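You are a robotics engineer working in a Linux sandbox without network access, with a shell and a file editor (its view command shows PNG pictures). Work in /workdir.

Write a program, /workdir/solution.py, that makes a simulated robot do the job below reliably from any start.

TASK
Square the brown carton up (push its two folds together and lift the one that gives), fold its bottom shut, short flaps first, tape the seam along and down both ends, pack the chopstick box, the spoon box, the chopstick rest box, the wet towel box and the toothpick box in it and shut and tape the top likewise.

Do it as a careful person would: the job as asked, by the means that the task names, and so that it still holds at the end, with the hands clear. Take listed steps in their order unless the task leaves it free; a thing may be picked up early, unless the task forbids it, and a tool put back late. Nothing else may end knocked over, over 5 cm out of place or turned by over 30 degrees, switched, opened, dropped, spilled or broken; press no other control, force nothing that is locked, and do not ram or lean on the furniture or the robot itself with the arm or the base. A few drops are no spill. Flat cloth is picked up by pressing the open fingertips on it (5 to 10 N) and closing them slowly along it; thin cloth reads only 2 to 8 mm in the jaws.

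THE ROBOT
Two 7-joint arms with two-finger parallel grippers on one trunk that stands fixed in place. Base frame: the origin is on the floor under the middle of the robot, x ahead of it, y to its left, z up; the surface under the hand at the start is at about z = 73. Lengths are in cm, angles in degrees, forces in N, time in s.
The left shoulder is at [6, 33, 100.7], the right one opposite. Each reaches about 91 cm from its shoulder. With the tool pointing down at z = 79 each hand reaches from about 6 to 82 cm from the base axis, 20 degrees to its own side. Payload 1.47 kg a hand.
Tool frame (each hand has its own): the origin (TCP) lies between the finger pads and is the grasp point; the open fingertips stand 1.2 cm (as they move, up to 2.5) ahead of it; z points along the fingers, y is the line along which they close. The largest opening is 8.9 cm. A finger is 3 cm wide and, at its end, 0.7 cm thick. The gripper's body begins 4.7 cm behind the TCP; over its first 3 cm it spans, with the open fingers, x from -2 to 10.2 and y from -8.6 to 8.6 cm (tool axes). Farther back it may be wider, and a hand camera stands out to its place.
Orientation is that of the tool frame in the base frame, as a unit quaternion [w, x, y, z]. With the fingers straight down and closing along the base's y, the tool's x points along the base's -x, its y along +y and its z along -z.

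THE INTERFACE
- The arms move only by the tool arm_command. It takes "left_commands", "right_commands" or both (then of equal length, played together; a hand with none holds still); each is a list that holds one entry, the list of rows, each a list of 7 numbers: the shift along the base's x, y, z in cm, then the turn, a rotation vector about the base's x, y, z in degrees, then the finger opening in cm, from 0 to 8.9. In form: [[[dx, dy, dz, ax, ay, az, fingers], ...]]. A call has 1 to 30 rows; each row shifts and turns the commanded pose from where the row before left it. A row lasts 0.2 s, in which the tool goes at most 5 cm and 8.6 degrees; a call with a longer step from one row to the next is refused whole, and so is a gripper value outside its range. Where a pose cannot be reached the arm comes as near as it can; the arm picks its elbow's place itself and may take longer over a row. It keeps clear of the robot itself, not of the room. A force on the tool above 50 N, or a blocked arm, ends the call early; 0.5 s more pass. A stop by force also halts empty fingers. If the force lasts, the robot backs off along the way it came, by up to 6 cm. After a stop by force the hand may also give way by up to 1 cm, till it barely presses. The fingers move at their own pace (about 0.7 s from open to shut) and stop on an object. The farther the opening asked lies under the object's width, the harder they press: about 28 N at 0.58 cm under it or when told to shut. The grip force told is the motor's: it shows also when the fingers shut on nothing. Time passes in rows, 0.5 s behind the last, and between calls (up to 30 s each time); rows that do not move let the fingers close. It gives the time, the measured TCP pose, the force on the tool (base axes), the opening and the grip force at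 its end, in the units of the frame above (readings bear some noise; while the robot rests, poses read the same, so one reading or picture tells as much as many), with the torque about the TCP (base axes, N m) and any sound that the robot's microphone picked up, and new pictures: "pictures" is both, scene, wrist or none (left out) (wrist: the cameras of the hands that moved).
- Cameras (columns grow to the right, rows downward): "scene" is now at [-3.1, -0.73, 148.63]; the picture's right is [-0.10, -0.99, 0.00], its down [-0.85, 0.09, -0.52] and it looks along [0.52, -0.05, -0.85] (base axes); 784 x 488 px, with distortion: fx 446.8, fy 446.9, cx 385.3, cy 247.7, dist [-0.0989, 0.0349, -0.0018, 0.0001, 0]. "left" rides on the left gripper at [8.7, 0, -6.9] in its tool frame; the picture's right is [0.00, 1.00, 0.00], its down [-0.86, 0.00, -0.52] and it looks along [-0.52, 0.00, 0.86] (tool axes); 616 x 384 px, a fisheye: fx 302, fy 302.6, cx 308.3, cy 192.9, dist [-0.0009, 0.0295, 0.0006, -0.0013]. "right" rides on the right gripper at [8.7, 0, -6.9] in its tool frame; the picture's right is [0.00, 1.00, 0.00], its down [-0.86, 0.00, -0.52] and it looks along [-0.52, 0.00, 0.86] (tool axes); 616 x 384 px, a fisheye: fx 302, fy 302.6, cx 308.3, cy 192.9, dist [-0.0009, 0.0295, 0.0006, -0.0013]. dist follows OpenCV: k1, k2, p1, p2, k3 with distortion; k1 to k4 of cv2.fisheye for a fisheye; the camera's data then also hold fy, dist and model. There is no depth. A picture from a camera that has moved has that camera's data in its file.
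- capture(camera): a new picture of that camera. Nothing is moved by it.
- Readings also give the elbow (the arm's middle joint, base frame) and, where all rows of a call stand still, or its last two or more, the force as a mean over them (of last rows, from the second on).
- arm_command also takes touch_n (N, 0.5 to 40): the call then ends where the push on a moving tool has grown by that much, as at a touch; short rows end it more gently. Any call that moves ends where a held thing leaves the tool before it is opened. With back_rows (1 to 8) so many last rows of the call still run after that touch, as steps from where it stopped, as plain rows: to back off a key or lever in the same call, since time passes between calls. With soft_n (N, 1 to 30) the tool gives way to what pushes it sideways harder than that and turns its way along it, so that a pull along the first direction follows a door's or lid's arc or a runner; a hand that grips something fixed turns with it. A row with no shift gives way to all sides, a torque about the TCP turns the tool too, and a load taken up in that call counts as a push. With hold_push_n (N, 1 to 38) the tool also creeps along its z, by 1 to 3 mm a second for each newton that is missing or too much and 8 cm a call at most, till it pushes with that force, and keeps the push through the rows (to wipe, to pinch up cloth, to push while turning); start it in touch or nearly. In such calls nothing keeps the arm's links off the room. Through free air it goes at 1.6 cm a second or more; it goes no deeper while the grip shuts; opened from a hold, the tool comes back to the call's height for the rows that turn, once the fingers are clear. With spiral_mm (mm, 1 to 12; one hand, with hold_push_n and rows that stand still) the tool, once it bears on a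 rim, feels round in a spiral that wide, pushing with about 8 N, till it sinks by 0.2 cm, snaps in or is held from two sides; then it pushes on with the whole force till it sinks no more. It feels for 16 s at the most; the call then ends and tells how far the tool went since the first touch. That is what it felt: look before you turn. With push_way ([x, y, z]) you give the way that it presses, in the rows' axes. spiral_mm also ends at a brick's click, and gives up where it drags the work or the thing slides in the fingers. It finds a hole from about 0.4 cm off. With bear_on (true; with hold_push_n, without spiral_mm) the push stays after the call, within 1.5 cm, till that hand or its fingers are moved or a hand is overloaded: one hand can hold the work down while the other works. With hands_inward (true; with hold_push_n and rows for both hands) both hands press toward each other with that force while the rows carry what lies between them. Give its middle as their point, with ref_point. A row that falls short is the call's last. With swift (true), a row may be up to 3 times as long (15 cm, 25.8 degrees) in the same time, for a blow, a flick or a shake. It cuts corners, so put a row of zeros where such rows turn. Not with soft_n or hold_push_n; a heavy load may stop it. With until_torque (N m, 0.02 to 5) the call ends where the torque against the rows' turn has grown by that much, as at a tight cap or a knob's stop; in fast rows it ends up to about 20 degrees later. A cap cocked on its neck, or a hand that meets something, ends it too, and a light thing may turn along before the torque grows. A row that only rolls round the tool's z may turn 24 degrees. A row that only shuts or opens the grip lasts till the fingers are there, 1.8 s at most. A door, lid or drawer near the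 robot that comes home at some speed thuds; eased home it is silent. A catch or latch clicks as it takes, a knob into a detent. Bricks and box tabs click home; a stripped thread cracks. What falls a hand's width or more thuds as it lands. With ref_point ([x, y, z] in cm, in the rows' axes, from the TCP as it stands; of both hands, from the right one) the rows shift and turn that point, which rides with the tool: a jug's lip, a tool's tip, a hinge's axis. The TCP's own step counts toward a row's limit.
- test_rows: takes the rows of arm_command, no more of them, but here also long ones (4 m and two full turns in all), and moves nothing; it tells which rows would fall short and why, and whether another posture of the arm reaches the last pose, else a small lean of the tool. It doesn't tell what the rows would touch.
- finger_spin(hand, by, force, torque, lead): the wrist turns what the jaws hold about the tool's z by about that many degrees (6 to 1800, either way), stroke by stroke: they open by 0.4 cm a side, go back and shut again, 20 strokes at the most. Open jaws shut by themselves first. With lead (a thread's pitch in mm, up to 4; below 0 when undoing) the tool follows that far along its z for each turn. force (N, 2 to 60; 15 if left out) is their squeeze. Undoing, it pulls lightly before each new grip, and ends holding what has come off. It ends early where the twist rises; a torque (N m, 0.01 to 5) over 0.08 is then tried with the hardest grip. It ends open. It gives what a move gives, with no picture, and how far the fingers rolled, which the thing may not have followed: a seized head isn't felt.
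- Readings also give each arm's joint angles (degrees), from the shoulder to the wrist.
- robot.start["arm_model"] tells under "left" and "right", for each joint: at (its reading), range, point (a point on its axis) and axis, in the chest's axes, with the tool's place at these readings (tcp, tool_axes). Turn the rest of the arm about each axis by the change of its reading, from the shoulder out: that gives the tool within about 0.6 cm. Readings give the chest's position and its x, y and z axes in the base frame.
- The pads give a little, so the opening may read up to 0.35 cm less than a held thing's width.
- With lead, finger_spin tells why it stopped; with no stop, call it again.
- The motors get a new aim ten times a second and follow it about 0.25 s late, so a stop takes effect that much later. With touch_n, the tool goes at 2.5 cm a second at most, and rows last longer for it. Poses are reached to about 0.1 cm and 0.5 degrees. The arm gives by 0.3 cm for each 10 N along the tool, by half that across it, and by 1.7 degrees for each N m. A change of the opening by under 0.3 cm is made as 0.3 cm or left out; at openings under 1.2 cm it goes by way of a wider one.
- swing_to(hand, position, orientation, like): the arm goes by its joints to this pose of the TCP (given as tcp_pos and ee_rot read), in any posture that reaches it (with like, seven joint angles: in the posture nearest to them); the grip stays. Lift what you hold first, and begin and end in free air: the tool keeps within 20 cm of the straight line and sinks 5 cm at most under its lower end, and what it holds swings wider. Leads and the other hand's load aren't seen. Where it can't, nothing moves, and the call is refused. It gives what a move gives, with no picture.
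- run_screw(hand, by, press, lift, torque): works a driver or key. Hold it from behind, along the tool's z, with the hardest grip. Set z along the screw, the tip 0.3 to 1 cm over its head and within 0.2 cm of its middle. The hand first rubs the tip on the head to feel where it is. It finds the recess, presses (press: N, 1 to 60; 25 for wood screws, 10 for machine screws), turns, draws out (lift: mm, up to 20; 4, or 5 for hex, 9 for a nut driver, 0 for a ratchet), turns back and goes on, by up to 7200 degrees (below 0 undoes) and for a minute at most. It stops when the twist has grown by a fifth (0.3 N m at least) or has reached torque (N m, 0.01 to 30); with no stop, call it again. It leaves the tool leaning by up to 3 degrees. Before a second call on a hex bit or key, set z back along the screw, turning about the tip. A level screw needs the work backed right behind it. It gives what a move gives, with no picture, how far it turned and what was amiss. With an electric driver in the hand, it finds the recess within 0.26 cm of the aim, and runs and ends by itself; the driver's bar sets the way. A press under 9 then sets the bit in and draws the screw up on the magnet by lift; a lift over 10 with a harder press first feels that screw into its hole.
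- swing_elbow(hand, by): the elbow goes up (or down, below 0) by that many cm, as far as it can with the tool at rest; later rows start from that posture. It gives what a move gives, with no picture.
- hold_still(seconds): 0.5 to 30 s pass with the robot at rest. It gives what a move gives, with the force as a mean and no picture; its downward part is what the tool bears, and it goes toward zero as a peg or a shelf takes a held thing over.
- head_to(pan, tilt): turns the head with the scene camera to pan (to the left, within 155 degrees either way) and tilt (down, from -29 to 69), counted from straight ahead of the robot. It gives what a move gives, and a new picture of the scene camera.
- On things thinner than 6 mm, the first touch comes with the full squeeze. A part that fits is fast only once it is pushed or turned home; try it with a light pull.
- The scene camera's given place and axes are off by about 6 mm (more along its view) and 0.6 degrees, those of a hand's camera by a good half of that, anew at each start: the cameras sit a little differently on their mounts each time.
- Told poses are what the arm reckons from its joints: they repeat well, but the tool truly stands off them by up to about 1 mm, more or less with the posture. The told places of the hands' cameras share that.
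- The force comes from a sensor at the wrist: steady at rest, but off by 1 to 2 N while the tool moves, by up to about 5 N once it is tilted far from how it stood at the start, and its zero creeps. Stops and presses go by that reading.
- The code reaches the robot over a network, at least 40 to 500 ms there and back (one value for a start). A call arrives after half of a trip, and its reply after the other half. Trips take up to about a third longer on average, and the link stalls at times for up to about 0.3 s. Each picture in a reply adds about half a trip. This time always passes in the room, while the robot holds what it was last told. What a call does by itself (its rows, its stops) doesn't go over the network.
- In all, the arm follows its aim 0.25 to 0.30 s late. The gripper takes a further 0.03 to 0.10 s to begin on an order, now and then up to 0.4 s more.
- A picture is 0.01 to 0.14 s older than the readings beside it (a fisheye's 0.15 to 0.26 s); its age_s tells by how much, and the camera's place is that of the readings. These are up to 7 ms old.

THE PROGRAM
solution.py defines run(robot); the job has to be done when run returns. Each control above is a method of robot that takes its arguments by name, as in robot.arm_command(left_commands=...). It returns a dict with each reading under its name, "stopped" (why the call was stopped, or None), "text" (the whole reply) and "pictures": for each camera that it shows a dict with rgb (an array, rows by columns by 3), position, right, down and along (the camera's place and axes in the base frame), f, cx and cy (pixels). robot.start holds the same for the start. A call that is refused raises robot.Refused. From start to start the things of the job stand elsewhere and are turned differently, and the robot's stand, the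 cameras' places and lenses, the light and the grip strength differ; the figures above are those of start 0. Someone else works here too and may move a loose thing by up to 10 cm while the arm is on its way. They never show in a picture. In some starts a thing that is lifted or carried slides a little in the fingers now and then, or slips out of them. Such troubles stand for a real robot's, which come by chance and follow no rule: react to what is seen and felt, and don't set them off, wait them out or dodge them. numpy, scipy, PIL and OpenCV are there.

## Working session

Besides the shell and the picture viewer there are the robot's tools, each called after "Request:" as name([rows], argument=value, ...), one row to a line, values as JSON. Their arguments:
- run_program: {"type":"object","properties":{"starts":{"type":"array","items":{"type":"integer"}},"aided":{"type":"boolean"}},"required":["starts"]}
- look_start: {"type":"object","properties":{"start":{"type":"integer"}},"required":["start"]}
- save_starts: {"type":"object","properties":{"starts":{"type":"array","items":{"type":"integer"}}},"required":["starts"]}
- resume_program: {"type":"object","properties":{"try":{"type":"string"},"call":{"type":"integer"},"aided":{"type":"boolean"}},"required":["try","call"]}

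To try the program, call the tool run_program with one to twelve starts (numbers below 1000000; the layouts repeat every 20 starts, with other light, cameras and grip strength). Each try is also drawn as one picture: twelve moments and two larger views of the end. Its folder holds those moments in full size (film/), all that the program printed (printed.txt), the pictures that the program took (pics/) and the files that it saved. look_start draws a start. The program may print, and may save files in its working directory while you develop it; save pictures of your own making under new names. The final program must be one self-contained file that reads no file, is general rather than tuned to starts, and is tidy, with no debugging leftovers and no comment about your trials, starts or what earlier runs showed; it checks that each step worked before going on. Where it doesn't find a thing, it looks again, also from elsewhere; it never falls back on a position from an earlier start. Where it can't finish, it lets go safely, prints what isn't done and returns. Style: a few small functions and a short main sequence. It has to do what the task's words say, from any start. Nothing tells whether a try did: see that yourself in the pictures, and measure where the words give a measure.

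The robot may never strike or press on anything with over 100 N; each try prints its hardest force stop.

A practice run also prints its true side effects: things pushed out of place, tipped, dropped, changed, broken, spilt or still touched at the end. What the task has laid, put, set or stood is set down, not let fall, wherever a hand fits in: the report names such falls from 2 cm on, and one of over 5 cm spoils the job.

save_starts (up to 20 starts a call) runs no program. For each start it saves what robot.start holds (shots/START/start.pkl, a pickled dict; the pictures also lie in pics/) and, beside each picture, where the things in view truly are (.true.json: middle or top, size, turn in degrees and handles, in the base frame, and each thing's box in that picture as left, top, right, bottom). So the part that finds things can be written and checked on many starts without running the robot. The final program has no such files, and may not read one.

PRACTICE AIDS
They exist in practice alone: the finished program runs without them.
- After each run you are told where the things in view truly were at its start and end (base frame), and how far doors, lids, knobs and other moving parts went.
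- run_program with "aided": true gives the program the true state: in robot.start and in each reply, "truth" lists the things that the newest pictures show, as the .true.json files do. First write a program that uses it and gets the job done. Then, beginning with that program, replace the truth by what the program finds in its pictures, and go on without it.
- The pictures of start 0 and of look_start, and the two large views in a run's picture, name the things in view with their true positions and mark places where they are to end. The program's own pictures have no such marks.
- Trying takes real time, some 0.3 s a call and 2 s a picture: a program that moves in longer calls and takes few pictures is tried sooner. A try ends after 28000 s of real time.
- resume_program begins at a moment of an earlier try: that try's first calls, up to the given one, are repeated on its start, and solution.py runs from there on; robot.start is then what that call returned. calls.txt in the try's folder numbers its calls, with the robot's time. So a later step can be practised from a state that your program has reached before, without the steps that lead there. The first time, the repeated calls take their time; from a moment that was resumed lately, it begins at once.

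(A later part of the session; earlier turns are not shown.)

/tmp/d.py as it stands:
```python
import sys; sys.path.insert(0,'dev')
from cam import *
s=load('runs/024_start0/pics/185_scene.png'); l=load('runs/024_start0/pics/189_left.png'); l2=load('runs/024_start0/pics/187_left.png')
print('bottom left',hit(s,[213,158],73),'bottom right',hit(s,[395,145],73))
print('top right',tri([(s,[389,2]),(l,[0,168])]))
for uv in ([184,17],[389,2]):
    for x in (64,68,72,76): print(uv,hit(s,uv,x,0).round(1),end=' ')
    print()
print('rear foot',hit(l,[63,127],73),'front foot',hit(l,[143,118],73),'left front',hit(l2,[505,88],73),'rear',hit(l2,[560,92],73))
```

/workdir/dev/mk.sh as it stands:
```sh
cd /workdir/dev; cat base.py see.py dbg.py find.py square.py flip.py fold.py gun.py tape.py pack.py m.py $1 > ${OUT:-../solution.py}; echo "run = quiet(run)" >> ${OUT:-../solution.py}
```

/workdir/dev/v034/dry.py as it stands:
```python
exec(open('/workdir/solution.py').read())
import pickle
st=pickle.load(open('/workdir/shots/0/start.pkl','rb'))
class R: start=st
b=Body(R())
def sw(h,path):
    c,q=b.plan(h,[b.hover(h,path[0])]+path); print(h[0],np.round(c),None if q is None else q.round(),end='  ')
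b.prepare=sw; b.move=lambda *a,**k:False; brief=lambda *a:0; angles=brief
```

```bash
cd /workdir/dev && export OMP_NUM_THREADS=1; sed -i -E "s/spot = Pose\(place, .*\)$/spot = Pose(place, 1.1 * place[1])/" m.py; python3 dry.py 13 19 6 | grep -v -E '^ *$|DONE| s$' | cut -c1-170 | head -14; sh mk.sh; mkdir -p v035; cp *.py v035/
```

```text
layout 13
layout 19
  ! seal HALF_SHUT right ['tape:802', 'seal:858'] [ 44.6 -32.2 101.6] [  32.  -53.  -35.  178. -162.   49.  -16.] 0.0 4 3 122.0
  ! seal HALF_SHUT right ['nudge:224', 'press:58'] [ 44.8 -30.1 101.6] [  37.  -51.  -33.  177. -155.   54.  -16.] 0.0 3 4 123.0
  ! seal SHUT right ['tape:802', 'seal:858'] [ 44.5 -32.6  94.6] [  22.  -27.  -17.  179. -166.   66.   12.] 0.9 6 2 129.0
  ! seal SHUT right ['nudge:224', 'press:58'] [ 44.8 -30.1  93.2] [  28.  -19.  -12.  178. -156.   73.   13.] 0.0 4 3 130.0
  ! seal SHUT right ['roll:792', 'tape:806'] [ 44.8 -30.1  97.7] [  25.  -35.  -13.  178. -156.   59.    4.] 0.0 2 3 128.0
layout 6
```

Request:
run_program(starts=[0,2,21,26,28,29,31,33,36,37,38,39], aided=true)

```text
start 0: the program ran to its end; ended at 892 s after 448 calls; force stops 0; side effects: none; picture: runs/035_start0/film.png
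truly, at the start (base frame, cm): brown carton middle [43.6, 10.6, 74.0], turned -90.0 degrees; chopstick box middle [47.3, -44.5, 75.3], turned 166.0 degrees; brown carton inside top [39.1, 10.6, 82.6], turned -90.0 degrees; spoon box middle [32.3, 33.6, 75.6], turned -88.0 degrees; chopstick rest box middle [40.3, 33.1, 75.3], turned -93.0 degrees; wet towel box middle [48.4, 36.8, 75.6], turned 74.0 degrees; toothpick box middle [59.9, 30.8, 75.4], turned -14.0 degrees; brown carton back bottom flap middle [34.2, -6.4, 75.0], turned to 0.0 degrees (shut 90.0, open 0.0); brown carton back wall middle [43.5, -6.4, 75.0], turned to 178.0 degrees (shut 90.0, open 0.0); teal prep board middle [44.1, 1.1, 73.4], turned -90.0 degrees; brown carton back top flap middle [52.9, -6.4, 75.0], turned to 0.0 degrees (shut 90.0, open 0.0); brown carton left wall middle [43.6, 14.1, 74.7], turned to 2.0 degrees (shut 90.0, open 0.0); brown carton left bottom flap middle [34.6, 14.1, 74.7], turned to 0.0 degrees (shut 90.0, open 0.0); brown carton front bottom flap middle [34.2, 10.6, 74.0], turned to 0.0 degrees (shut 90.0, open 0.0); brown carton left top flap middle [52.6, 14.1, 74.7], turned to 0.0 degrees (shut 90.0, open 0.0); red tape gun middle [43.9, -28.4, 76.7], turned 0.0 degrees
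truly, at the end (base frame, cm): brown carton middle [60.1, 0.1, 79.0], turned -90.0 degrees; chopstick box middle [57.9, 0.1, 76.0], turned -90.0 degrees; brown carton inside top [51.5, 0.1, 74.6], turned -90.0 degrees; spoon box middle [45.6, 4.2, 76.3], turned -89.0 degrees; chopstick rest box middle [40.3, 33.1, 75.3], turned -93.0 degrees; wet towel box middle [48.4, 36.8, 75.6], turned 74.0 degrees; toothpick box middle [59.9, 30.8, 75.4], turned -14.0 degrees; brown carton right top flap middle [51.5, -12.0, 88.0], turned to 1.4 degrees (shut 90.0, open 0.0); brown carton left top flap middle [51.5, 12.2, 88.0], turned to 1.4 degrees (shut 90.0, open 0.0); brown carton back top flap middle [42.9, 0.1, 88.4], turned to 1.1 degrees (shut 90.0, open 0.0); red tape gun middle [44.0, -28.0, 76.7], turned 0.0 degrees
truly, parts that move: brown carton back bottom flap turns from 90 (shut) to 0 (open) degrees: 0 at the start, 0 to 90.3 on the way, 90.1 at the end; brown carton back wall turns from 90 (shut) to 0 (open) degrees: 178 at the start, 45 to 178 on the way, 90.1 at the end; brown carton back top flap turns from 90 (shut) to 0 (open) degrees: 0 at the start, 0 to 4.7 on the way, 1.1 at the end; brown carton left wall turns from 90 (shut) to 0 (open) degrees: 2 at the start, 2 to 135 on the way, 89.9 at the end; brown carton left bottom flap turns from 90 (shut) to 0 (open) degrees: 0 at the start, 0 to 97.2 on the way, 89.8 at the end; brown carton front bottom flap turns from 90 (shut) to 0 (open) degrees: 0 at the start, -1.3 to 90.3 on the way, 90.1 at the end; brown carton left top flap turns from 90 (shut) to 0 (open) degrees: 0 at the start, 0 to 3.6 on the way, 1.4 at the end; brown carton right wall turns from 90 (shut) to 0 (open) degrees: 2 at the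 start, 2 to 93.2 on the way, 89.9 at the end

start 2: the program ran to its end; ended at 1064 s after 541 calls; force stops 0; side effects: none; picture: runs/035_start2/film.png
truly, at the start (base frame, cm): brown carton middle [43.9, 4.3, 74.0], turned -89.0 degrees; chopstick box middle [45.4, -47.2, 75.3], turned 1.0 degrees; brown carton inside top [39.4, 4.2, 82.6], turned -89.0 degrees; spoon box middle [33.0, 26.3, 75.6], turned -92.0 degrees; chopstick rest box middle [40.5, 27.8, 75.3], turned -86.0 degrees; wet towel box middle [48.1, 27.4, 75.6], turned -88.0 degrees; toothpick box middle [59.4, 29.4, 75.4], turned 145.0 degrees; brown carton back wall middle [44.2, -12.7, 75.0], turned to 178.0 degrees (shut 90.0, open 0.0); teal prep board middle [44.6, -5.2, 73.4], turned -89.0 degrees; brown carton back top flap middle [53.6, -12.5, 75.0], turned to 0.0 degrees (shut 90.0, open 0.0); brown carton back bottom flap middle [34.8, -12.9, 75.0], turned to 0.0 degrees (shut 90.0, open 0.0); brown carton left wall middle [43.8, 7.8, 74.7], turned to 2.0 degrees (shut 90.0, open 0.0); brown carton front top flap middle [53.3, 4.5, 74.0], turned to 0.0 degrees (shut 90.0, open 0.0); brown carton left top flap middle [52.8, 8.0, 74.7], turned to 0.0 degrees (shut 90.0, open 0.0); brown carton front bottom flap middle [34.5, 4.1, 74.0], turned to 0.0 degrees (shut 90.0, open 0.0); brown carton left bottom flap middle [34.8, 7.6, 74.7], turned to 0.0 degrees (shut 90.0, open 0.0)
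truly, at the end (base frame, cm): brown carton middle [62.1, -0.8, 79.0], turned -91.0 degrees; brown carton right top flap middle [53.2, -8.5, 83.7], turned to 90.0 degrees (shut 90.0, open 0.0); brown carton left top flap middle [53.6, 7.3, 83.7], turned to 90.0 degrees (shut 90.0, open 0.0); brown carton back top flap middle [49.0, -0.5, 84.1], turned to 90.3 degrees (shut 90.0, open 0.0)
truly, parts that move: brown carton back wall turns from 90 (shut) to 0 (open) degrees: 178 at the start, 45 to 178 on the way, 90.1 at the end; brown carton back top flap turns from 90 (shut) to 0 (open) degrees: 0 at the start, -1 to 90.3 on the way, 90.3 at the end; brown carton back bottom flap turns from 90 (shut) to 0 (open) degrees: 0 at the start, 0 to 90.3 on the way, 90 at the end; brown carton left wall turns from 90 (shut) to 0 (open) degrees: 2 at the start, 2 to 135 on the way, 89.9 at the end; brown carton front top flap turns from 90 (shut) to 0 (open) degrees: 0 at the start, -3 to 90.3 on the way, 90.2 at the end; brown carton left top flap turns from 90 (shut) to 0 (open) degrees: 0 at the start, 0 to 96.7 on the way, 90 at the end; brown carton front bottom flap turns from 90 (shut) to 0 (open) degrees: 0 at the start, -1.5 to 90.3 on the way, 90 at the end; brown carton left bottom flap turns from 90 (shut) to 0 (open) degrees: 0 at the start, 0 to 96 on the way, 89.7 at the end

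start 21: the program ran to its end; ended at 648 s after 396 calls; force stops 0; side effects: none; picture: runs/035_start21/film.png
truly, at the start (base frame, cm): brown carton middle [65.5, 10.5, 74.0], turned -90.0 degrees; chopstick box middle [70.1, -44.4, 75.3], turned 146.0 degrees; brown carton inside top [61.0, 10.6, 82.6], turned -90.0 degrees; spoon box middle [54.4, 33.6, 75.6], turned -88.0 degrees; chopstick rest box middle [62.4, 33.1, 75.3], turned -93.0 degrees; wet towel box middle [70.4, 33.5, 75.6], turned -89.0 degrees; toothpick box middle [78.6, 37.1, 75.4], turned -168.0 degrees; brown carton back bottom flap middle [56.0, -6.4, 75.0], turned to 0.0 degrees (shut 90.0, open 0.0); brown carton right bottom flap middle [56.3, -9.9, 74.3], turned to -0.0 degrees (shut 90.0, open 0.0); brown carton back wall middle [65.3, -6.4, 75.0], turned to 178.0 degrees (shut 90.0, open 0.0); brown carton left bottom flap middle [56.5, 14.1, 74.7], turned to 0.0 degrees (shut 90.0, open 0.0); brown carton front bottom flap middle [56.1, 10.6, 74.0], turned to 0.0 degrees (shut 90.0, open 0.0); teal prep board middle [65.9, 1.0, 73.4], turned -90.0 degrees; brown carton left wall middle [65.5, 14.1, 74.7], turned to 2.0 degrees (shut 90.0, open 0.0); brown carton back top flap middle [74.7, -6.5, 75.0], turned to 0.0 degrees (shut 90.0, open 0.0); red tape gun middle [65.5, -28.4, 76.7], turned 0.0 degrees
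truly, at the end (base frame, cm): brown carton middle [51.5, 0.6, 87.4], turned -91.0 degrees; chopstick box middle [68.6, -43.1, 75.3], turned 151.0 degrees; brown carton inside top [60.2, 0.4, 91.9], turned -91.0 degrees; spoon box middle [54.4, 33.6, 75.6], turned -88.0 degrees; chopstick rest box middle [62.4, 33.1, 75.3], turned -93.0 degrees; wet towel box middle [70.4, 33.5, 75.6], turned -89.0 degrees; toothpick box middle [78.6, 37.1, 75.4], turned -168.0 degrees; brown carton front bottom flap middle [54.9, 0.5, 95.2], turned to 52.2 degrees (shut 90.0, open 0.0); brown carton left bottom flap middle [60.3, 8.2, 92.3], turned to 87.7 degrees (shut 90.0, open 0.0); brown carton right bottom flap middle [60.0, -7.5, 92.3], turned to 87.7 degrees (shut 90.0, open 0.0)
truly, parts that move: brown carton back bottom flap turns from 90 (shut) to 0 (open) degrees: 0 at the start, 0 to 90.3 on the way, 52.3 at the end; brown carton right bottom flap turns from 90 (shut) to 0 (open) degrees: -0 at the start, -0 to 97.1 on the way, 87.7 at the end; brown carton back wall turns from 90 (shut) to 0 (open) degrees: 178 at the start, 45 to 178 on the way, 90.4 at the end; brown carton left bottom flap turns from 90 (shut) to 0 (open) degrees: 0 at the start, 0 to 96.1 on the way, 87.7 at the end; brown carton front bottom flap turns from 90 (shut) to 0 (open) degrees: 0 at the start, 0 to 90.3 on the way, 52.2 at the end; brown carton left wall turns from 90 (shut) to 0 (open) degrees: 2 at the start, 2 to 135 on the way, 89.6 at the end; brown carton back top flap turns from 90 (shut) to 0 (open) degrees: 0 at the start, -0.1 to 5.9 on the way, 1.6 at the end; brown carton right wall turns from 90 (shut) to 0 (open) degrees: 2 at the start, 2 to 135 on the way, 89.6 at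 the end

start 26: the program ran to its end; ended at 1161 s after 546 calls; force stops 0; side effects: none; picture: runs/035_start26/film.png
truly, at the start (base frame, cm): brown carton middle [49.4, 21.0, 74.0], turned -90.0 degrees; chopstick box middle [58.1, -32.2, 75.3], turned 169.0 degrees; brown carton inside top [44.9, 21.0, 82.6], turned -90.0 degrees; spoon box middle [35.0, 48.2, 75.6], turned 82.0 degrees; chopstick rest box middle [46.6, 51.3, 75.3], turned -176.0 degrees; wet towel box middle [66.4, 50.3, 75.6], turned 169.0 degrees; toothpick box middle [64.2, 39.1, 75.4], turned -149.0 degrees; brown carton back wall middle [49.3, 4.0, 75.0], turned to 178.0 degrees (shut 90.0, open 0.0); brown carton back bottom flap middle [39.9, 4.1, 75.0], turned to 0.0 degrees (shut 90.0, open 0.0); teal prep board middle [49.8, 11.5, 73.4], turned -90.0 degrees; brown carton back top flap middle [58.7, 4.0, 75.0], turned to 0.0 degrees (shut 90.0, open 0.0); brown carton front bottom flap middle [40.0, 21.1, 74.0], turned to 0.0 degrees (shut 90.0, open 0.0); brown carton left wall middle [49.4, 24.5, 74.7], turned to 2.0 degrees (shut 90.0, open 0.0); brown carton left bottom flap middle [40.4, 24.6, 74.7], turned to 0.0 degrees (shut 90.0, open 0.0); brown carton front top flap middle [58.8, 20.9, 74.0], turned to 0.0 degrees (shut 90.0, open 0.0); brown carton left top flap middle [58.4, 24.5, 74.7], turned to 0.0 degrees (shut 90.0, open 0.0)
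truly, at the end (base frame, cm): brown carton middle [62.3, 4.6, 79.0], turned -86.0 degrees; brown carton left top flap middle [53.1, 11.8, 83.7], turned to 90.0 degrees (shut 90.0, open 0.0); brown carton back top flap middle [49.3, 3.6, 84.1], turned to 90.3 degrees (shut 90.0, open 0.0); brown carton left wall middle [52.7, 16.1, 79.0], turned to 89.9 degrees (shut 90.0, open 0.0); brown carton right top flap middle [54.2, -3.9, 83.7], turned to 90.0 degrees (shut 90.0, open 0.0)
truly, parts that move: brown carton back wall turns from 90 (shut) to 0 (open) degrees: 178 at the start, 45 to 178 on the way, 90.1 at the end; brown carton back bottom flap turns from 90 (shut) to 0 (open) degrees: 0 at the start, 0 to 90.3 on the way, 90 at the end; brown carton back top flap turns from 90 (shut) to 0 (open) degrees: 0 at the start, -1.5 to 90.3 on the way, 90.3 at the end; brown carton front bottom flap turns from 90 (shut) to 0 (open) degrees: 0 at the start, 0 to 90.3 on the way, 90 at the end; brown carton left wall turns from 90 (shut) to 0 (open) degrees: 2 at the start, 2 to 135 on the way, 89.9 at the end; brown carton left bottom flap turns from 90 (shut) to 0 (open) degrees: 0 at the start, 0 to 97.8 on the way, 89.7 at the end; brown carton front top flap turns from 90 (shut) to 0 (open) degrees: 0 at the start, -2.4 to 90.3 on the way, 90.3 at the end; brown carton left top flap turns from 90 (shut) to 0 (open) degrees: 0 at the start, 0 to 97.6 on the way, 90 at the end

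start 28: the program ran to its end; ended at 993 s after 523 calls; force stops 0; side effects: none; picture: runs/035_start28/film.png
truly, at the start (base frame, cm): brown carton middle [37.9, 12.5, 74.0], turned -90.0 degrees; chopstick box middle [38.5, -39.0, 75.3], turned 0.0 degrees; brown carton inside top [33.4, 12.5, 82.6], turned -90.0 degrees; spoon box middle [26.5, 35.5, 75.6], turned -88.0 degrees; chopstick rest box middle [34.5, 35.0, 75.3], turned -93.0 degrees; wet towel box middle [42.5, 35.5, 75.6], turned -89.0 degrees; toothpick box middle [53.8, 29.0, 75.4], turned 80.0 degrees; brown carton back top flap middle [47.3, -4.5, 75.0], turned to 0.0 degrees (shut 90.0, open 0.0); brown carton back wall middle [37.9, -4.5, 75.0], turned to 178.0 degrees (shut 90.0, open 0.0); teal prep board middle [38.4, 3.0, 73.4], turned -90.0 degrees; brown carton front top flap middle [47.3, 12.5, 74.0], turned to 0.0 degrees (shut 90.0, open 0.0); brown carton left top flap middle [46.9, 16.0, 74.7], turned to 0.0 degrees (shut 90.0, open 0.0); brown carton back bottom flap middle [28.5, -4.5, 75.0], turned to 0.0 degrees (shut 90.0, open 0.0); brown carton left wall middle [37.9, 16.0, 74.7], turned to 2.0 degrees (shut 90.0, open 0.0); carton leaflet middle [73.4, 6.6, 86.3], turned -83.0 degrees; brown carton front bottom flap middle [28.5, 12.5, 74.0], turned to 0.0 degrees (shut 90.0, open 0.0)
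truly, at the end (base frame, cm): brown carton middle [53.8, 0.0, 79.0], turned -90.0 degrees; brown carton left top flap middle [45.2, 7.8, 83.7], turned to 90.0 degrees (shut 90.0, open 0.0); brown carton right top flap middle [45.1, -7.9, 83.7], turned to 90.0 degrees (shut 90.0, open 0.0); brown carton back top flap middle [40.8, 0.0, 84.1], turned to 90.3 degrees (shut 90.0, open 0.0); brown carton left wall middle [45.2, 12.2, 79.0], turned to 89.8 degrees (shut 90.0, open 0.0); brown carton right wall middle [45.1, -12.2, 79.0], turned to 89.8 degrees (shut 90.0, open 0.0); red tape gun middle [38.3, -26.2, 76.7], turned 1.0 degrees; brown carton front top flap middle [49.5, 0.0, 84.1], turned to 90.3 degrees (shut 90.0, open 0.0)
truly, parts that move: brown carton back top flap turns from 90 (shut) to 0 (open) degrees: 0 at the start, -1.5 to 90.3 on the way, 90.3 at the end; brown carton back wall turns from 90 (shut) to 0 (open) degrees: 178 at the start, 45 to 178 on the way, 90.2 at the end; brown carton front top flap turns from 90 (shut) to 0 (open) degrees: 0 at the start, -2.2 to 90.3 on the way, 90.3 at the end; brown carton left top flap turns from 90 (shut) to 0 (open) degrees: 0 at the start, 0 to 96.8 on the way, 90 at the end; brown carton back bottom flap turns from 90 (shut) to 0 (open) degrees: 0 at the start, 0 to 90.3 on the way, 90 at the end; brown carton left wall turns from 90 (shut) to 0 (open) degrees: 2 at the start, 2 to 135 on the way, 89.8 at the end; brown carton front bottom flap turns from 90 (shut) to 0 (open) degrees: 0 at the start, -1.4 to 90.3 on the way, 90 at the end; brown carton right bottom flap turns from 90 (shut) to 0 (open) degrees: -0 at the start, -0 to 98.5 on the way, 89.7 at the end

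start 29: the program ran to its end; ended at 606 s after 357 calls; force stops 1, the hardest at 59 N; side effects: ware gun is still touched; picture: runs/035_start29/film.png
truly, at the start (base frame, cm): brown carton middle [39.9, 9.4, 74.0], turned -91.0 degrees; chopstick box middle [40.9, -45.3, 75.3], turned -178.0 degrees; brown carton inside top [35.5, 9.5, 82.6], turned -91.0 degrees; spoon box middle [27.7, 40.6, 75.6], turned -82.0 degrees; chopstick rest box middle [31.3, 27.6, 75.3], turned -169.0 degrees; wet towel box middle [39.4, 40.8, 75.6], turned 87.0 degrees; toothpick box middle [57.6, 27.8, 75.4], turned -117.0 degrees; brown carton back top flap middle [48.9, -7.8, 75.0], turned to 0.0 degrees (shut 90.0, open 0.0); brown carton back wall middle [39.6, -7.6, 75.0], turned to 178.0 degrees (shut 90.0, open 0.0); teal prep board middle [40.2, -0.1, 73.4], turned -91.0 degrees; brown carton back bottom flap middle [30.2, -7.4, 75.0], turned to 0.0 degrees (shut 90.0, open 0.0); brown carton front top flap middle [49.3, 9.2, 74.0], turned to 0.0 degrees (shut 90.0, open 0.0); brown carton left top flap middle [49.0, 12.7, 74.7], turned to 0.0 degrees (shut 90.0, open 0.0); brown carton left wall middle [40.0, 12.9, 74.7], turned to 2.0 degrees (shut 90.0, open 0.0); red tape gun middle [39.4, -29.6, 76.7], turned -1.0 degrees; carton leaflet middle [74.5, -7.9, 86.3], turned -84.0 degrees
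truly, at the end (base frame, cm): brown carton middle [40.4, 1.9, 87.4], turned -91.0 degrees; chopstick box middle [40.9, -45.7, 75.3], turned -175.0 degrees; brown carton inside top [49.1, 1.8, 91.9], turned -91.0 degrees; spoon box middle [27.7, 40.6, 75.6], turned -82.0 degrees; chopstick rest box middle [31.3, 27.6, 75.3], turned -169.0 degrees; wet towel box middle [39.4, 40.8, 75.6], turned 87.0 degrees; toothpick box middle [57.6, 27.8, 75.4], turned -117.0 degrees; red tape gun middle [22.0, -25.3, 117.3], turned -1.0 degrees; brown carton left bottom flap middle [49.2, 9.6, 92.1], turned to 89.7 degrees (shut 90.0, open 0.0); brown carton front bottom flap middle [44.7, 1.9, 92.5], turned to 89.9 degrees (shut 90.0, open 0.0); brown carton left wall middle [49.2, 14.0, 87.4], turned to 89.7 degrees (shut 90.0, open 0.0); brown carton back bottom flap middle [53.5, 1.7, 92.5], turned to 89.9 degrees (shut 90.0, open 0.0); brown carton right bottom flap middle [49.0, -6.1, 92.1], turned to 89.7 degrees (shut 90.0, open 0.0)
truly, parts that move: brown carton back top flap turns from 90 (shut) to 0 (open) degrees: 0 at the start, -0.9 to 6.5 on the way, 2 at the end; brown carton back wall turns from 90 (shut) to 0 (open) degrees: 178 at the start, 45 to 178 on the way, 90.3 at the end; brown carton back bottom flap turns from 90 (shut) to 0 (open) degrees: 0 at the start, -2.8 to 90.3 on the way, 89.9 at the end; brown carton front top flap turns from 90 (shut) to 0 (open) degrees: 0 at the start, -1.6 to 11.2 on the way, 1.9 at the end; brown carton left top flap turns from 90 (shut) to 0 (open) degrees: 0 at the start, 0 to 0 on the way, 0 at the end; brown carton left wall turns from 90 (shut) to 0 (open) degrees: 2 at the start, 2 to 135 on the way, 89.7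 at the end; brown carton front bottom flap turns from 90 (shut) to 0 (open) degrees: 0 at the start, -4.1 to 90.3 on the way, 89.9 at the end; brown carton right bottom flap turns from 90 (shut) to 0 (open) degrees: -0 at the start, -0 to 97.9 on the way, 89.7 at the end

start 31: the program ran to its end; ended at 536 s after 267 calls; force stops 2, the hardest at 69 N; side effects: ware gun is still touched; picture: runs/035_start31/film.png
truly, at the start (base frame, cm): brown carton middle [40.1, 17.2, 74.0], turned -90.0 degrees; chopstick box middle [40.9, -34.3, 75.3], turned 0.0 degrees; brown carton inside top [35.7, 17.1, 82.6], turned -90.0 degrees; spoon box middle [28.7, 40.1, 75.6], turned -88.0 degrees; chopstick rest box middle [36.7, 39.6, 75.3], turned -93.0 degrees; wet towel box middle [44.7, 40.2, 75.6], turned -89.0 degrees; toothpick box middle [54.7, 41.2, 75.4], turned 71.0 degrees; brown carton back top flap middle [49.6, 0.2, 75.0], turned to 0.0 degrees (shut 90.0, open 0.0); brown carton back wall middle [40.2, 0.2, 75.0], turned to 178.0 degrees (shut 90.0, open 0.0); teal prep board middle [40.7, 7.7, 73.4], turned -90.0 degrees; brown carton front top flap middle [49.5, 17.2, 74.0], turned to 0.0 degrees (shut 90.0, open 0.0); brown carton left top flap middle [49.1, 20.7, 74.7], turned to 0.0 degrees (shut 90.0, open 0.0); brown carton left wall middle [40.1, 20.7, 74.7], turned to 2.0 degrees (shut 90.0, open 0.0); brown carton back bottom flap middle [30.8, 0.1, 75.0], turned to 0.0 degrees (shut 90.0, open 0.0); brown carton front bottom flap middle [30.7, 17.1, 74.0], turned to 0.0 degrees (shut 90.0, open 0.0); brown carton left bottom flap middle [31.1, 20.6, 74.7], turned to 0.0 degrees (shut 90.0, open 0.0)
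truly, at the end (base frame, cm): brown carton middle [35.4, 4.6, 87.4], turned -84.0 degrees; chopstick box middle [40.9, -34.3, 75.3], turned 0.0 degrees; brown carton inside top [44.0, 5.5, 91.9], turned -84.0 degrees; spoon box middle [28.7, 40.1, 75.6], turned -88.0 degrees; chopstick rest box middle [36.7, 39.6, 75.3], turned -93.0 degrees; wet towel box middle [44.7, 40.2, 75.6], turned -89.0 degrees; toothpick box middle [54.7, 41.2, 75.4], turned 71.0 degrees; red tape gun middle [38.1, 8.0, 110.6], turned -93.0 degrees; brown carton front bottom flap middle [39.7, 5.1, 92.5], turned to 90.3 degrees (shut 90.0, open 0.0); brown carton back bottom flap middle [48.3, 6.5, 92.5], turned to 90.3 degrees (shut 90.0, open 0.0); brown carton right bottom flap middle [44.7, -2.0, 92.1], turned to 90.0 degrees (shut 90.0, open 0.0); brown carton left bottom flap middle [43.3, 13.6, 92.1], turned to 90.0 degrees (shut 90.0, open 0.0); brown carton left wall middle [42.7, 17.9, 87.4], turned to 91.7 degrees (shut 90.0, open 0.0); brown carton right wall middle [45.3, -6.3, 87.4], turned to 91.7 degrees (shut 90.0, open 0.0); brown carton back wall middle [52.6, 7.0, 87.4], turned to 88.3 degrees (shut 90.0, open 0.0); brown carton front top flap middle [35.9, 4.7, 78.1], turned to 6.8 degrees (shut 90.0, open 0.0)
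truly, parts that move: brown carton back top flap turns from 90 (shut) to 0 (open) degrees: 0 at the start, -3.9 to 4.8 on the way, 2.2 at the end; brown carton back wall turns from 90 (shut) to 0 (open) degrees: 178 at the start, 45 to 178 on the way, 88.3 at the end; brown carton front top flap turns from 90 (shut) to 0 (open) degrees: 0 at the start, 0 to 6.8 on the way, 6.8 at the end; brown carton left top flap turns from 90 (shut) to 0 (open) degrees: 0 at the start, 0 to 0 on the way, 0 at the end; brown carton left wall turns from 90 (shut) to 0 (open) degrees: 2 at the start, 2 to 135 on the way, 91.7 at the end; brown carton back bottom flap turns from 90 (shut) to 0 (open) degrees: 0 at the start, 0 to 90.3 on the way, 90.3 at the end; brown carton front bottom flap turns from 90 (shut) to 0 (open) degrees: 0 at the start, 0 to 90.3 on the way, 90.3 at the end; brown carton left bottom flap turns from 90 (shut) to 0 (open) degrees: 0 at the start, 0 to 99.7 on the way, 90 at the end

start 33: the program ran to its end; ended at 717 s after 426 calls; force stops 0; side effects: ware gun on the floor; picture: runs/035_start33/film.png
truly, at the start (base frame, cm): chopstick box middle [38.2, -56.0, 75.3], turned -15.0 degrees; brown carton inside top [40.3, -2.3, 82.6], turned -91.0 degrees; spoon box middle [33.7, 20.8, 75.6], turned -89.0 degrees; chopstick rest box middle [42.5, 16.8, 75.3], turned 97.0 degrees; wet towel box middle [49.7, 20.6, 75.6], turned -90.0 degrees; toothpick box middle [58.8, 13.8, 75.4], turned 36.0 degrees; brown carton back wall middle [44.6, -19.3, 75.0], turned to 178.0 degrees (shut 90.0, open 0.0); brown carton back bottom flap middle [35.2, -19.2, 75.0], turned to 0.0 degrees (shut 90.0, open 0.0); brown carton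 back top flap middle [53.9, -19.5, 75.0], turned to 0.0 degrees (shut 90.0, open 0.0); teal prep board middle [45.2, -11.9, 73.4], turned -91.0 degrees; red tape gun middle [44.6, -41.3, 76.7], turned -1.0 degrees; brown carton left wall middle [44.8, 1.2, 74.7], turned to 2.0 degrees (shut 90.0, open 0.0); brown carton front bottom flap middle [35.4, -2.2, 74.0], turned to 0.0 degrees (shut 90.0, open 0.0); brown carton left bottom flap middle [35.8, 1.3, 74.7], turned to 0.0 degrees (shut 90.0, open 0.0); brown carton left top flap middle [53.8, 1.0, 74.7], turned to 0.0 degrees (shut 90.0, open 0.0); brown carton front top flap middle [54.1, -2.5, 74.0], turned to 0.0 degrees (shut 90.0, open 0.0)
truly, at the end (base frame, cm): brown carton middle [45.0, -4.9, 87.4], turned -98.0 degrees; chopstick box middle [38.2, -56.0, 75.3], turned -15.0 degrees; brown carton inside top [53.6, -6.1, 91.9], turned -98.0 degrees; spoon box middle [33.7, 20.8, 75.6], turned -89.0 degrees; chopstick rest box middle [43.0, 19.6, 75.3], turned 94.0 degrees; wet towel box middle [49.7, 20.6, 75.6], turned -90.0 degrees; toothpick box middle [58.9, 14.6, 75.4], turned 32.0 degrees; brown carton front bottom flap middle [48.4, -5.4, 95.2], turned to 52.2 degrees (shut 90.0, open 0.0); brown carton right bottom flap middle [52.6, -13.9, 92.3], turned to 87.6 degrees (shut 90.0, open 0.0); brown carton right wall middle [52.0, -18.2, 87.4], turned to 89.8 degrees (shut 90.0, open 0.0); brown carton back bottom flap middle [58.8, -6.8, 95.2], turned to 52.3 degrees (shut 90.0, open 0.0); brown carton left bottom flap middle [54.6, 1.7, 92.3], turned to 87.6 degrees (shut 90.0, open 0.0); brown carton left wall middle [55.2, 6.0, 87.4], turned to 89.8 degrees (shut 90.0, open 0.0)
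truly, parts that move: brown carton back wall turns from 90 (shut) to 0 (open) degrees: 178 at the start, 45 to 178 on the way, 90.2 at the end; brown carton back bottom flap turns from 90 (shut) to 0 (open) degrees: 0 at the start, 0 to 90.3 on the way, 52.3 at the end; brown carton back top flap turns from 90 (shut) to 0 (open) degrees: 0 at the start, -0.4 to 5.6 on the way, 1.7 at the end; brown carton left wall turns from 90 (shut) to 0 (open) degrees: 2 at the start, 2 to 135 on the way, 89.8 at the end; brown carton front bottom flap turns from 90 (shut) to 0 (open) degrees: 0 at the start, -1.5 to 90.3 on the way, 52.2 at the end; brown carton left bottom flap turns from 90 (shut) to 0 (open) degrees: 0 at the start, 0 to 97.2 on the way, 87.6 at the end; brown carton left top flap turns from 90 (shut) to 0 (open) degrees: 0 at the start, 0 to 0 on the way, -0 at the end; brown carton front top flap turns from 90 (shut) to 0 (open) degrees: 0 at the start, -1.7 to 4.1 on the way, 1.6 at the end

start 36: the program ran to its end; ended at 513 s after 316 calls; force stops 1, the hardest at 50 N; side effects: none; picture: runs/035_start36/film.png
truly, at the start (base frame, cm): brown carton middle [39.1, 9.1, 74.0], turned -91.0 degrees; chopstick box middle [38.6, -46.9, 75.3], turned -146.0 degrees; brown carton inside top [34.7, 9.1, 82.6], turned -91.0 degrees; spoon box middle [24.7, 30.8, 75.6], turned -95.0 degrees; chopstick rest box middle [37.1, 34.7, 75.3], turned -121.0 degrees; wet towel box middle [54.6, 39.3, 75.6], turned 77.0 degrees; toothpick box middle [52.8, 23.6, 75.4], turned -4.0 degrees; brown carton back top flap middle [48.4, -8.0, 75.0], turned to 0.0 degrees (shut 90.0, open 0.0); brown carton back wall middle [39.0, -7.9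, 75.0], turned to 178.0 degrees (shut 90.0, open 0.0); teal prep board middle [39.5, -0.4, 73.4], turned -91.0 degrees; brown carton front top flap middle [48.5, 9.0, 74.0], turned to 0.0 degrees (shut 90.0, open 0.0); brown carton left top flap middle [48.2, 12.5, 74.7], turned to 0.0 degrees (shut 90.0, open 0.0); brown carton left wall middle [39.2, 12.6, 74.7], turned to 2.0 degrees (shut 90.0, open 0.0); brown carton back bottom flap middle [29.6, -7.8, 75.0], turned to 0.0 degrees (shut 90.0, open 0.0); brown carton front bottom flap middle [29.8, 9.2, 74.0], turned to 0.0 degrees (shut 90.0, open 0.0); brown carton left bottom flap middle [30.2, 12.7, 74.7], turned to 0.0 degrees (shut 90.0, open 0.0)
truly, at the end (base frame, cm): brown carton middle [39.2, 0.5, 87.4], turned -93.0 degrees; chopstick box middle [38.8, -48.0, 75.1], turned -158.0 degrees; brown carton inside top [47.8, 0.1, 91.9], turned -93.0 degrees; spoon box middle [24.7, 30.8, 75.6], turned -95.0 degrees; chopstick rest box middle [37.1, 34.7, 75.3], turned -121.0 degrees; wet towel box middle [54.7, 39.3, 75.6], turned 77.0 degrees; toothpick box middle [52.8, 24.3, 75.4], turned -2.0 degrees; brown carton front bottom flap middle [42.6, 0.3, 95.2], turned to 52.1 degrees (shut 90.0, open 0.0); brown carton left bottom flap middle [48.3, 7.9, 92.3], turned to 87.5 degrees (shut 90.0, open 0.0); brown carton right bottom flap middle [47.4, -7.8, 92.3], turned to 87.5 degrees (shut 90.0, open 0.0); brown carton left wall middle [48.5, 12.2, 87.4], turned to 89.9 degrees (shut 90.0, open 0.0); brown carton right wall middle [47.2, -12.1, 87.4], turned to 89.9 degrees (shut 90.0, open 0.0); brown carton back bottom flap middle [53.1, -0.2, 95.2], turned to 52.1 degrees (shut 90.0, open 0.0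)
truly, parts that move: brown carton back top flap turns from 90 (shut) to 0 (open) degrees: 0 at the start, 0 to 5.1 on the way, 3 at the end; brown carton back wall turns from 90 (shut) to 0 (open) degrees: 178 at the start, 45 to 178 on the way, 90.1 at the end; brown carton front top flap turns from 90 (shut) to 0 (open) degrees: 0 at the start, -2.4 to 4.1 on the way, -2.4 at the end; brown carton left top flap turns from 90 (shut) to 0 (open) degrees: 0 at the start, 0 to 0 on the way, -0 at the end; brown carton left wall turns from 90 (shut) to 0 (open) degrees: 2 at the start, 2 to 135 on the way, 89.9 at the end; brown carton back bottom flap turns from 90 (shut) to 0 (open) degrees: 0 at the start, 0 to 90.3 on the way, 52.1 at the end; brown carton front bottom flap turns from 90 (shut) to 0 (open) degrees: 0 at the start, -1.3 to 90.3 on the way, 52.1 at the end; brown carton left bottom flap turns from 90 (shut) to 0 (open) degrees: 0 at the start, 0 to 96 on the way, 87.5 at the end

start 37: the program ran to its end; ended at 1071 s after 514 calls; force stops 0; side effects: none; picture: runs/035_start37/film.png
truly, at the start (base frame, cm): brown carton middle [39.5, 13.5, 74.0], turned -90.0 degrees; chopstick box middle [40.0, -38.0, 75.3], turned 0.0 degrees; brown carton inside top [35.0, 13.5, 82.6], turned -90.0 degrees; spoon box middle [23.6, 41.2, 75.6], turned -90.0 degrees; chopstick rest box middle [36.2, 36.0, 75.3], turned -93.0 degrees; wet towel box middle [44.2, 36.5, 75.6], turned -89.0 degrees; toothpick box middle [56.7, 39.7, 75.4], turned 39.0 degrees; brown carton back top flap middle [48.9, -3.5, 75.0], turned to 0.0 degrees (shut 90.0, open 0.0); carton leaflet middle [73.4, 7.8, 86.3], turned -95.0 degrees; brown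 carton back wall middle [39.5, -3.5, 75.0], turned to 178.0 degrees (shut 90.0, open 0.0); teal prep board middle [40.0, 4.0, 73.4], turned -90.0 degrees; brown carton front top flap middle [48.9, 13.5, 74.0], turned to 0.0 degrees (shut 90.0, open 0.0); brown carton left top flap middle [48.5, 17.0, 74.7], turned to 0.0 degrees (shut 90.0, open 0.0); red tape gun middle [39.9, -25.5, 76.7], turned 0.0 degrees; brown carton back bottom flap middle [30.1, -3.5, 75.0], turned to 0.0 degrees (shut 90.0, open 0.0); brown carton left wall middle [39.5, 17.0, 74.7], turned to 2.0 degrees (shut 90.0, open 0.0)
truly, at the end (base frame, cm): brown carton middle [56.6, 0.1, 79.0], turned -90.0 degrees; brown carton left top flap middle [47.9, 7.9, 83.7], turned to 90.0 degrees (shut 90.0, open 0.0); brown carton right top flap middle [47.9, -7.8, 83.7], turned to 90.0 degrees (shut 90.0, open 0.0); brown carton back top flap middle [43.5, 0.0, 84.1], turned to 90.3 degrees (shut 90.0, open 0.0); red tape gun middle [39.6, -25.1, 76.7], turned 1.0 degrees; brown carton left wall middle [47.8, 12.2, 79.0], turned to 89.9 degrees (shut 90.0, open 0.0); brown carton right wall middle [47.9, -12.1, 79.0], turned to 89.9 degrees (shut 90.0, open 0.0)
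truly, parts that move: brown carton back top flap turns from 90 (shut) to 0 (open) degrees: 0 at the start, -0.9 to 90.3 on the way, 90.3 at the end; brown carton back wall turns from 90 (shut) to 0 (open) degrees: 178 at the start, 45 to 178 on the way, 90.1 at the end; brown carton front top flap turns from 90 (shut) to 0 (open) degrees: 0 at the start, -2.5 to 90.3 on the way, 90.3 at the end; brown carton left top flap turns from 90 (shut) to 0 (open) degrees: 0 at the start, 0 to 97.5 on the way, 90 at the end; brown carton back bottom flap turns from 90 (shut) to 0 (open) degrees: 0 at the start, 0 to 90.3 on the way, 90 at the end; brown carton left wall turns from 90 (shut) to 0 (open) degrees: 2 at the start, 2 to 135 on the way, 89.9 at the end; brown carton right bottom flap turns from 90 (shut) to 0 (open) degrees: -0 at the start, -0 to 98 on the way, 89.7 at the end; brown carton right top flap turns from 90 (shut) to 0 (open) degrees: -0 at the start, -0 to 98.1 on the way, 90 at the end

start 38: the program ran to its end; ended at 916 s after 453 calls; force stops 0; side effects: none; picture: runs/035_start38/film.png
truly, at the start (base frame, cm): chopstick box middle [70.1, -42.5, 75.2], turned 5.0 degrees; brown carton inside top [59.9, 13.7, 82.6], turned -90.0 degrees; spoon box middle [53.3, 36.7, 75.6], turned -88.0 degrees; chopstick rest box middle [61.3, 36.2, 75.3], turned -93.0 degrees; wet towel box middle [69.3, 36.6, 75.6], turned -89.0 degrees; toothpick box middle [77.3, 38.9, 75.4], turned 167.0 degrees; brown carton back bottom flap middle [54.9, -3.3, 75.0], turned to 0.0 degrees (shut 90.0, open 0.0); brown carton right bottom flap middle [55.2, -6.8, 74.3], turned to -0.0 degrees (shut 90.0, open 0.0); brown carton back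 wall middle [64.3, -3.3, 75.0], turned to 178.0 degrees (shut 90.0, open 0.0); brown carton front bottom flap middle [55.0, 13.7, 74.0], turned to 0.0 degrees (shut 90.0, open 0.0); teal prep board middle [64.8, 4.1, 73.4], turned -90.0 degrees; brown carton left bottom flap middle [55.4, 17.2, 74.7], turned to 0.0 degrees (shut 90.0, open 0.0); brown carton back top flap middle [73.6, -3.4, 75.0], turned to 0.0 degrees (shut 90.0, open 0.0); red tape gun middle [64.4, -25.3, 76.7], turned 0.0 degrees; brown carton left wall middle [64.4, 17.2, 74.7], turned to 2.0 degrees (shut 90.0, open 0.0); brown carton front top flap middle [73.8, 13.6, 74.0], turned to 0.0 degrees (shut 90.0, open 0.0)
truly, at the end (base frame, cm): brown carton middle [67.1, -0.1, 79.0], turned -89.0 degrees; chopstick box middle [64.8, -0.3, 76.0], turned 91.0 degrees; brown carton inside top [58.4, -0.2, 74.6], turned -89.0 degrees; spoon box middle [52.3, 3.5, 76.3], turned -89.0 degrees; chopstick rest box middle [58.6, -5.6, 76.0], turned -89.0 degrees; wet towel box middle [69.3, 36.6, 75.6], turned -89.0 degrees; toothpick box middle [77.3, 38.9, 75.4], turned 167.0 degrees; brown carton right top flap middle [58.5, -12.3, 88.0], turned to 1.4 degrees (shut 90.0, open 0.0); brown carton back top flap middle [49.7, -0.3, 88.4], turned to -0.4 degrees (shut 90.0, open 0.0); brown carton left top flap middle [58.2, 11.9, 88.0], turned to 1.4 degrees (shut 90.0, open 0.0)
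truly, parts that move: brown carton back bottom flap turns from 90 (shut) to 0 (open) degrees: 0 at the start, 0 to 90.3 on the way, 90.1 at the end; brown carton right bottom flap turns from 90 (shut) to 0 (open) degrees: -0 at the start, -0 to 98.3 on the way, 89.8 at the end; brown carton back wall turns from 90 (shut) to 0 (open) degrees: 178 at the start, 45 to 178 on the way, 90.2 at the end; brown carton front bottom flap turns from 90 (shut) to 0 (open) degrees: 0 at the start, -0.8 to 90.3 on the way, 90.1 at the end; brown carton left bottom flap turns from 90 (shut) to 0 (open) degrees: 0 at the start, 0 to 94.9 on the way, 89.8 at the end; brown carton back top flap turns from 90 (shut) to 0 (open) degrees: 0 at the start, -0.4 to 5.3 on the way, -0.4 at the end; brown carton left wall turns from 90 (shut) to 0 (open) degrees: 2 at the start, 2 to 135 on the way, 89.8 at the end; brown carton front top flap turns from 90 (shut) to 0 (open) degrees: 0 at the start, -0.7 to 3.2 on the way, -0.7 at the end

start 39: the program ran to its end; ended at 1025 s after 512 calls; force stops 0; side effects: none; picture: runs/035_start39/film.png
truly, at the start (base frame, cm): brown carton middle [40.1, -3.6, 74.0], turned -90.0 degrees; chopstick box middle [50.4, -51.6, 75.3], turned -10.0 degrees; brown carton inside top [35.6, -3.6, 82.6], turned -90.0 degrees; spoon box middle [28.7, 21.8, 75.6], turned -88.0 degrees; chopstick rest box middle [36.7, 21.3, 75.3], turned -93.0 degrees; wet towel box middle [44.7, 21.8, 75.6], turned -89.0 degrees; toothpick box middle [57.4, 15.8, 75.4], turned -79.0 degrees; brown carton back wall middle [40.0, -20.6, 75.0], turned to 178.0 degrees (shut 90.0, open 0.0); brown carton back top flap middle [49.4, -20.6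, 75.0], turned to 0.0 degrees (shut 90.0, open 0.0); brown carton back bottom flap middle [30.6, -20.5, 75.0], turned to 0.0 degrees (shut 90.0, open 0.0); teal prep board middle [40.4, -10.7, 73.4], turned -90.0 degrees; brown carton left top flap middle [49.1, -0.1, 74.7], turned to 0.0 degrees (shut 90.0, open 0.0); brown carton front top flap middle [49.4, -3.7, 74.0], turned to 0.0 degrees (shut 90.0, open 0.0); brown carton left wall middle [40.1, -0.1, 74.7], turned to 2.0 degrees (shut 90.0, open 0.0); red tape gun middle [40.1, -40.2, 76.7], turned 0.0 degrees; brown carton front bottom flap middle [30.7, -3.6, 74.0], turned to 0.0 degrees (shut 90.0, open 0.0)
truly, at the end (base frame, cm): brown carton middle [58.7, -8.0, 79.0], turned -97.0 degrees; brown carton right top flap middle [49.1, -14.8, 83.7], turned to 90.0 degrees (shut 90.0, open 0.0); brown carton back top flap middle [45.7, -6.4, 84.1], turned to 90.3 degrees (shut 90.0, open 0.0); brown carton right wall middle [48.5, -19.0, 79.0], turned to 89.7 degrees (shut 90.0, open 0.0); brown carton front top flap middle [54.4, -7.5, 84.1], turned to 90.3 degrees (shut 90.0, open 0.0); brown carton back wall middle [41.5, -5.9, 79.0], turned to 90.3 degrees (shut 90.0, open 0.0); brown carton left top flap middle [51.1, 0.8, 83.7], turned to 90.0 degrees (shut 90.0, open 0.0)
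truly, parts that move: brown carton back wall turns from 90 (shut) to 0 (open) degrees: 178 at the start, 45 to 178 on the way, 90.3 at the end; brown carton back top flap turns from 90 (shut) to 0 (open) degrees: 0 at the start, -1.4 to 90.3 on the way, 90.3 at the end; brown carton back bottom flap turns from 90 (shut) to 0 (open) degrees: 0 at the start, 0 to 90.3 on the way, 90 at the end; brown carton left top flap turns from 90 (shut) to 0 (open) degrees: 0 at the start, 0 to 96.8 on the way, 90 at the end; brown carton front top flap turns from 90 (shut) to 0 (open) degrees: 0 at the start, -3.1 to 90.3 on the way, 90.3 at the end; brown carton left wall turns from 90 (shut) to 0 (open) degrees: 2 at the start, 2 to 135 on the way, 89.7 at the end; brown carton front bottom flap turns from 90 (shut) to 0 (open) degrees: 0 at the start, -1.4 to 90.3 on the way, 90 at the end; brown carton right wall turns from 90 (shut) to 0 (open) degrees: 2 at the start, 2 to 93 on the way, 89.7 at the end
```

```bash
cd /workdir; for s in 0 2 21 26 28 29 31 33 36 37 38 39; do echo "== $s"; grep -E 'TROUBLE|AIDED|SHORT|Stopped|DONE|Error|REFUSED' runs/035_start$s/printed.txt | cut -c1-130 | uniq -c | head -12; done
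```

```text
== 0
      6 TROUBLE pack: something is in the way of the chopstick rest box
      1 Stopped: something is in the way of the chopstick rest box. Not done: packing the chopstick rest box, packing the wet towel box, p
== 2
      1 TROUBLE pack: stopped in row 4 (left hand): the held thing left the tool; the commanded pose is now the measured one
      1 DONE
== 21
      1 TROUBLE seal: stopped in row 9 (right hand): the held thing left the tool; the commanded pose is now the measured one
      4 TROUBLE seal: the tape gun is not where it was seen
      1 TROUBLE seal: the handle is not in the jaws
      1 Stopped: the handle is not in the jaws. Not done: taping the bottom, putting the tape gun aside, laying it on its side, standing i
== 26
      1 DONE
== 28
      1 DONE
== 29
      1 TROUBLE seal: stopped in row 5 (right hand): the held thing left the tool; the commanded pose is now the measured one
      1 TROUBLE seal: the tape gun stood on its edge
      1   412 SHORT [ 35.5 -31.2  96.6] 10.58785757123309 70.43809144182683 [-121.5, -65.7, 107.2, 75.7, 174.7, -94.6, 102.0]
      1 TROUBLE seal: the right hand feels nothing to press on
      1   413 SHORT [ 17.  -26.9 121.5] 33.696759305495206 70.42844954935693 [-121.4, -64.7, 106.7, 75.7, 174.1, -94.9, 101.3]
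      1   413 REFUSED
      1   419 SHORT [ 44.   -8.5 152.3] 34.370545847154816 59.97509967948097 [-142.2, -51.1, 65.9, 20.0, 76.7, 86.7, 77.3]
      1 TROUBLE seal: the right hand fell short of its aim
      1   422 SHORT [ 43.3 -25.5 124.1] 34.32195192992711 59.983074256905 [-107.2, -77.8, 75.3, 107.6, 96.3, 53.5, 29.5]
      2 TROUBLE seal: the tape does not take
      1 Stopped: the tape does not take. Not done: taping the bottom, putting the tape gun aside, laying it on its side, standing it uprig
== 31
      1 TROUBLE seal: the tape does not take
      1   530 SHORT [ 39.8  34.  102.7] 2.9974780066753532 0.7575463568880192 [66.4, 43.9, 21.0, 76.9, -109.6, 84.2, -121.2]
      1   532 SHORT [ 39.6  36.  103.7] 3.6035539004657267 0.7575463568880192 [66.5, 44.2, 21.0, 76.4, -109.6, 84.2, -121.4]
      1 TROUBLE seal: the right hand fell short of its aim
      1 Stopped: stopped in row 8 (left hand): the force on the tool passed its limit at 60 N (the readings are from after the stop); the 
== 33
      3 TROUBLE square: no room beside the fold
      1 TROUBLE seal: stopped in row 17 (right hand): the held thing left the tool; the commanded pose is now the measured one
      4 TROUBLE seal: the tape gun is not where it was seen
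      1 TROUBLE seal: the tape gun stood on its edge
      1 Stopped: the tape gun stood on its edge. Not done: taping the bottom, putting the tape gun aside, laying it on its side, standing 
== 36
      1 TROUBLE seal: the tape does not take
      5 TROUBLE seal: something is in the way of the handle
      1 Stopped: something is in the way of the handle. Not done: taping the bottom, putting the tape gun aside, laying it on its side, st
== 37
      1 DONE
== 38
      6 TROUBLE pack: something is in the way of the wet towel box
      1 Stopped: something is in the way of the wet towel box. Not done: packing the wet towel box, packing the toothpick box, folding the
== 39
      1    AIDED
      1 DONE
```

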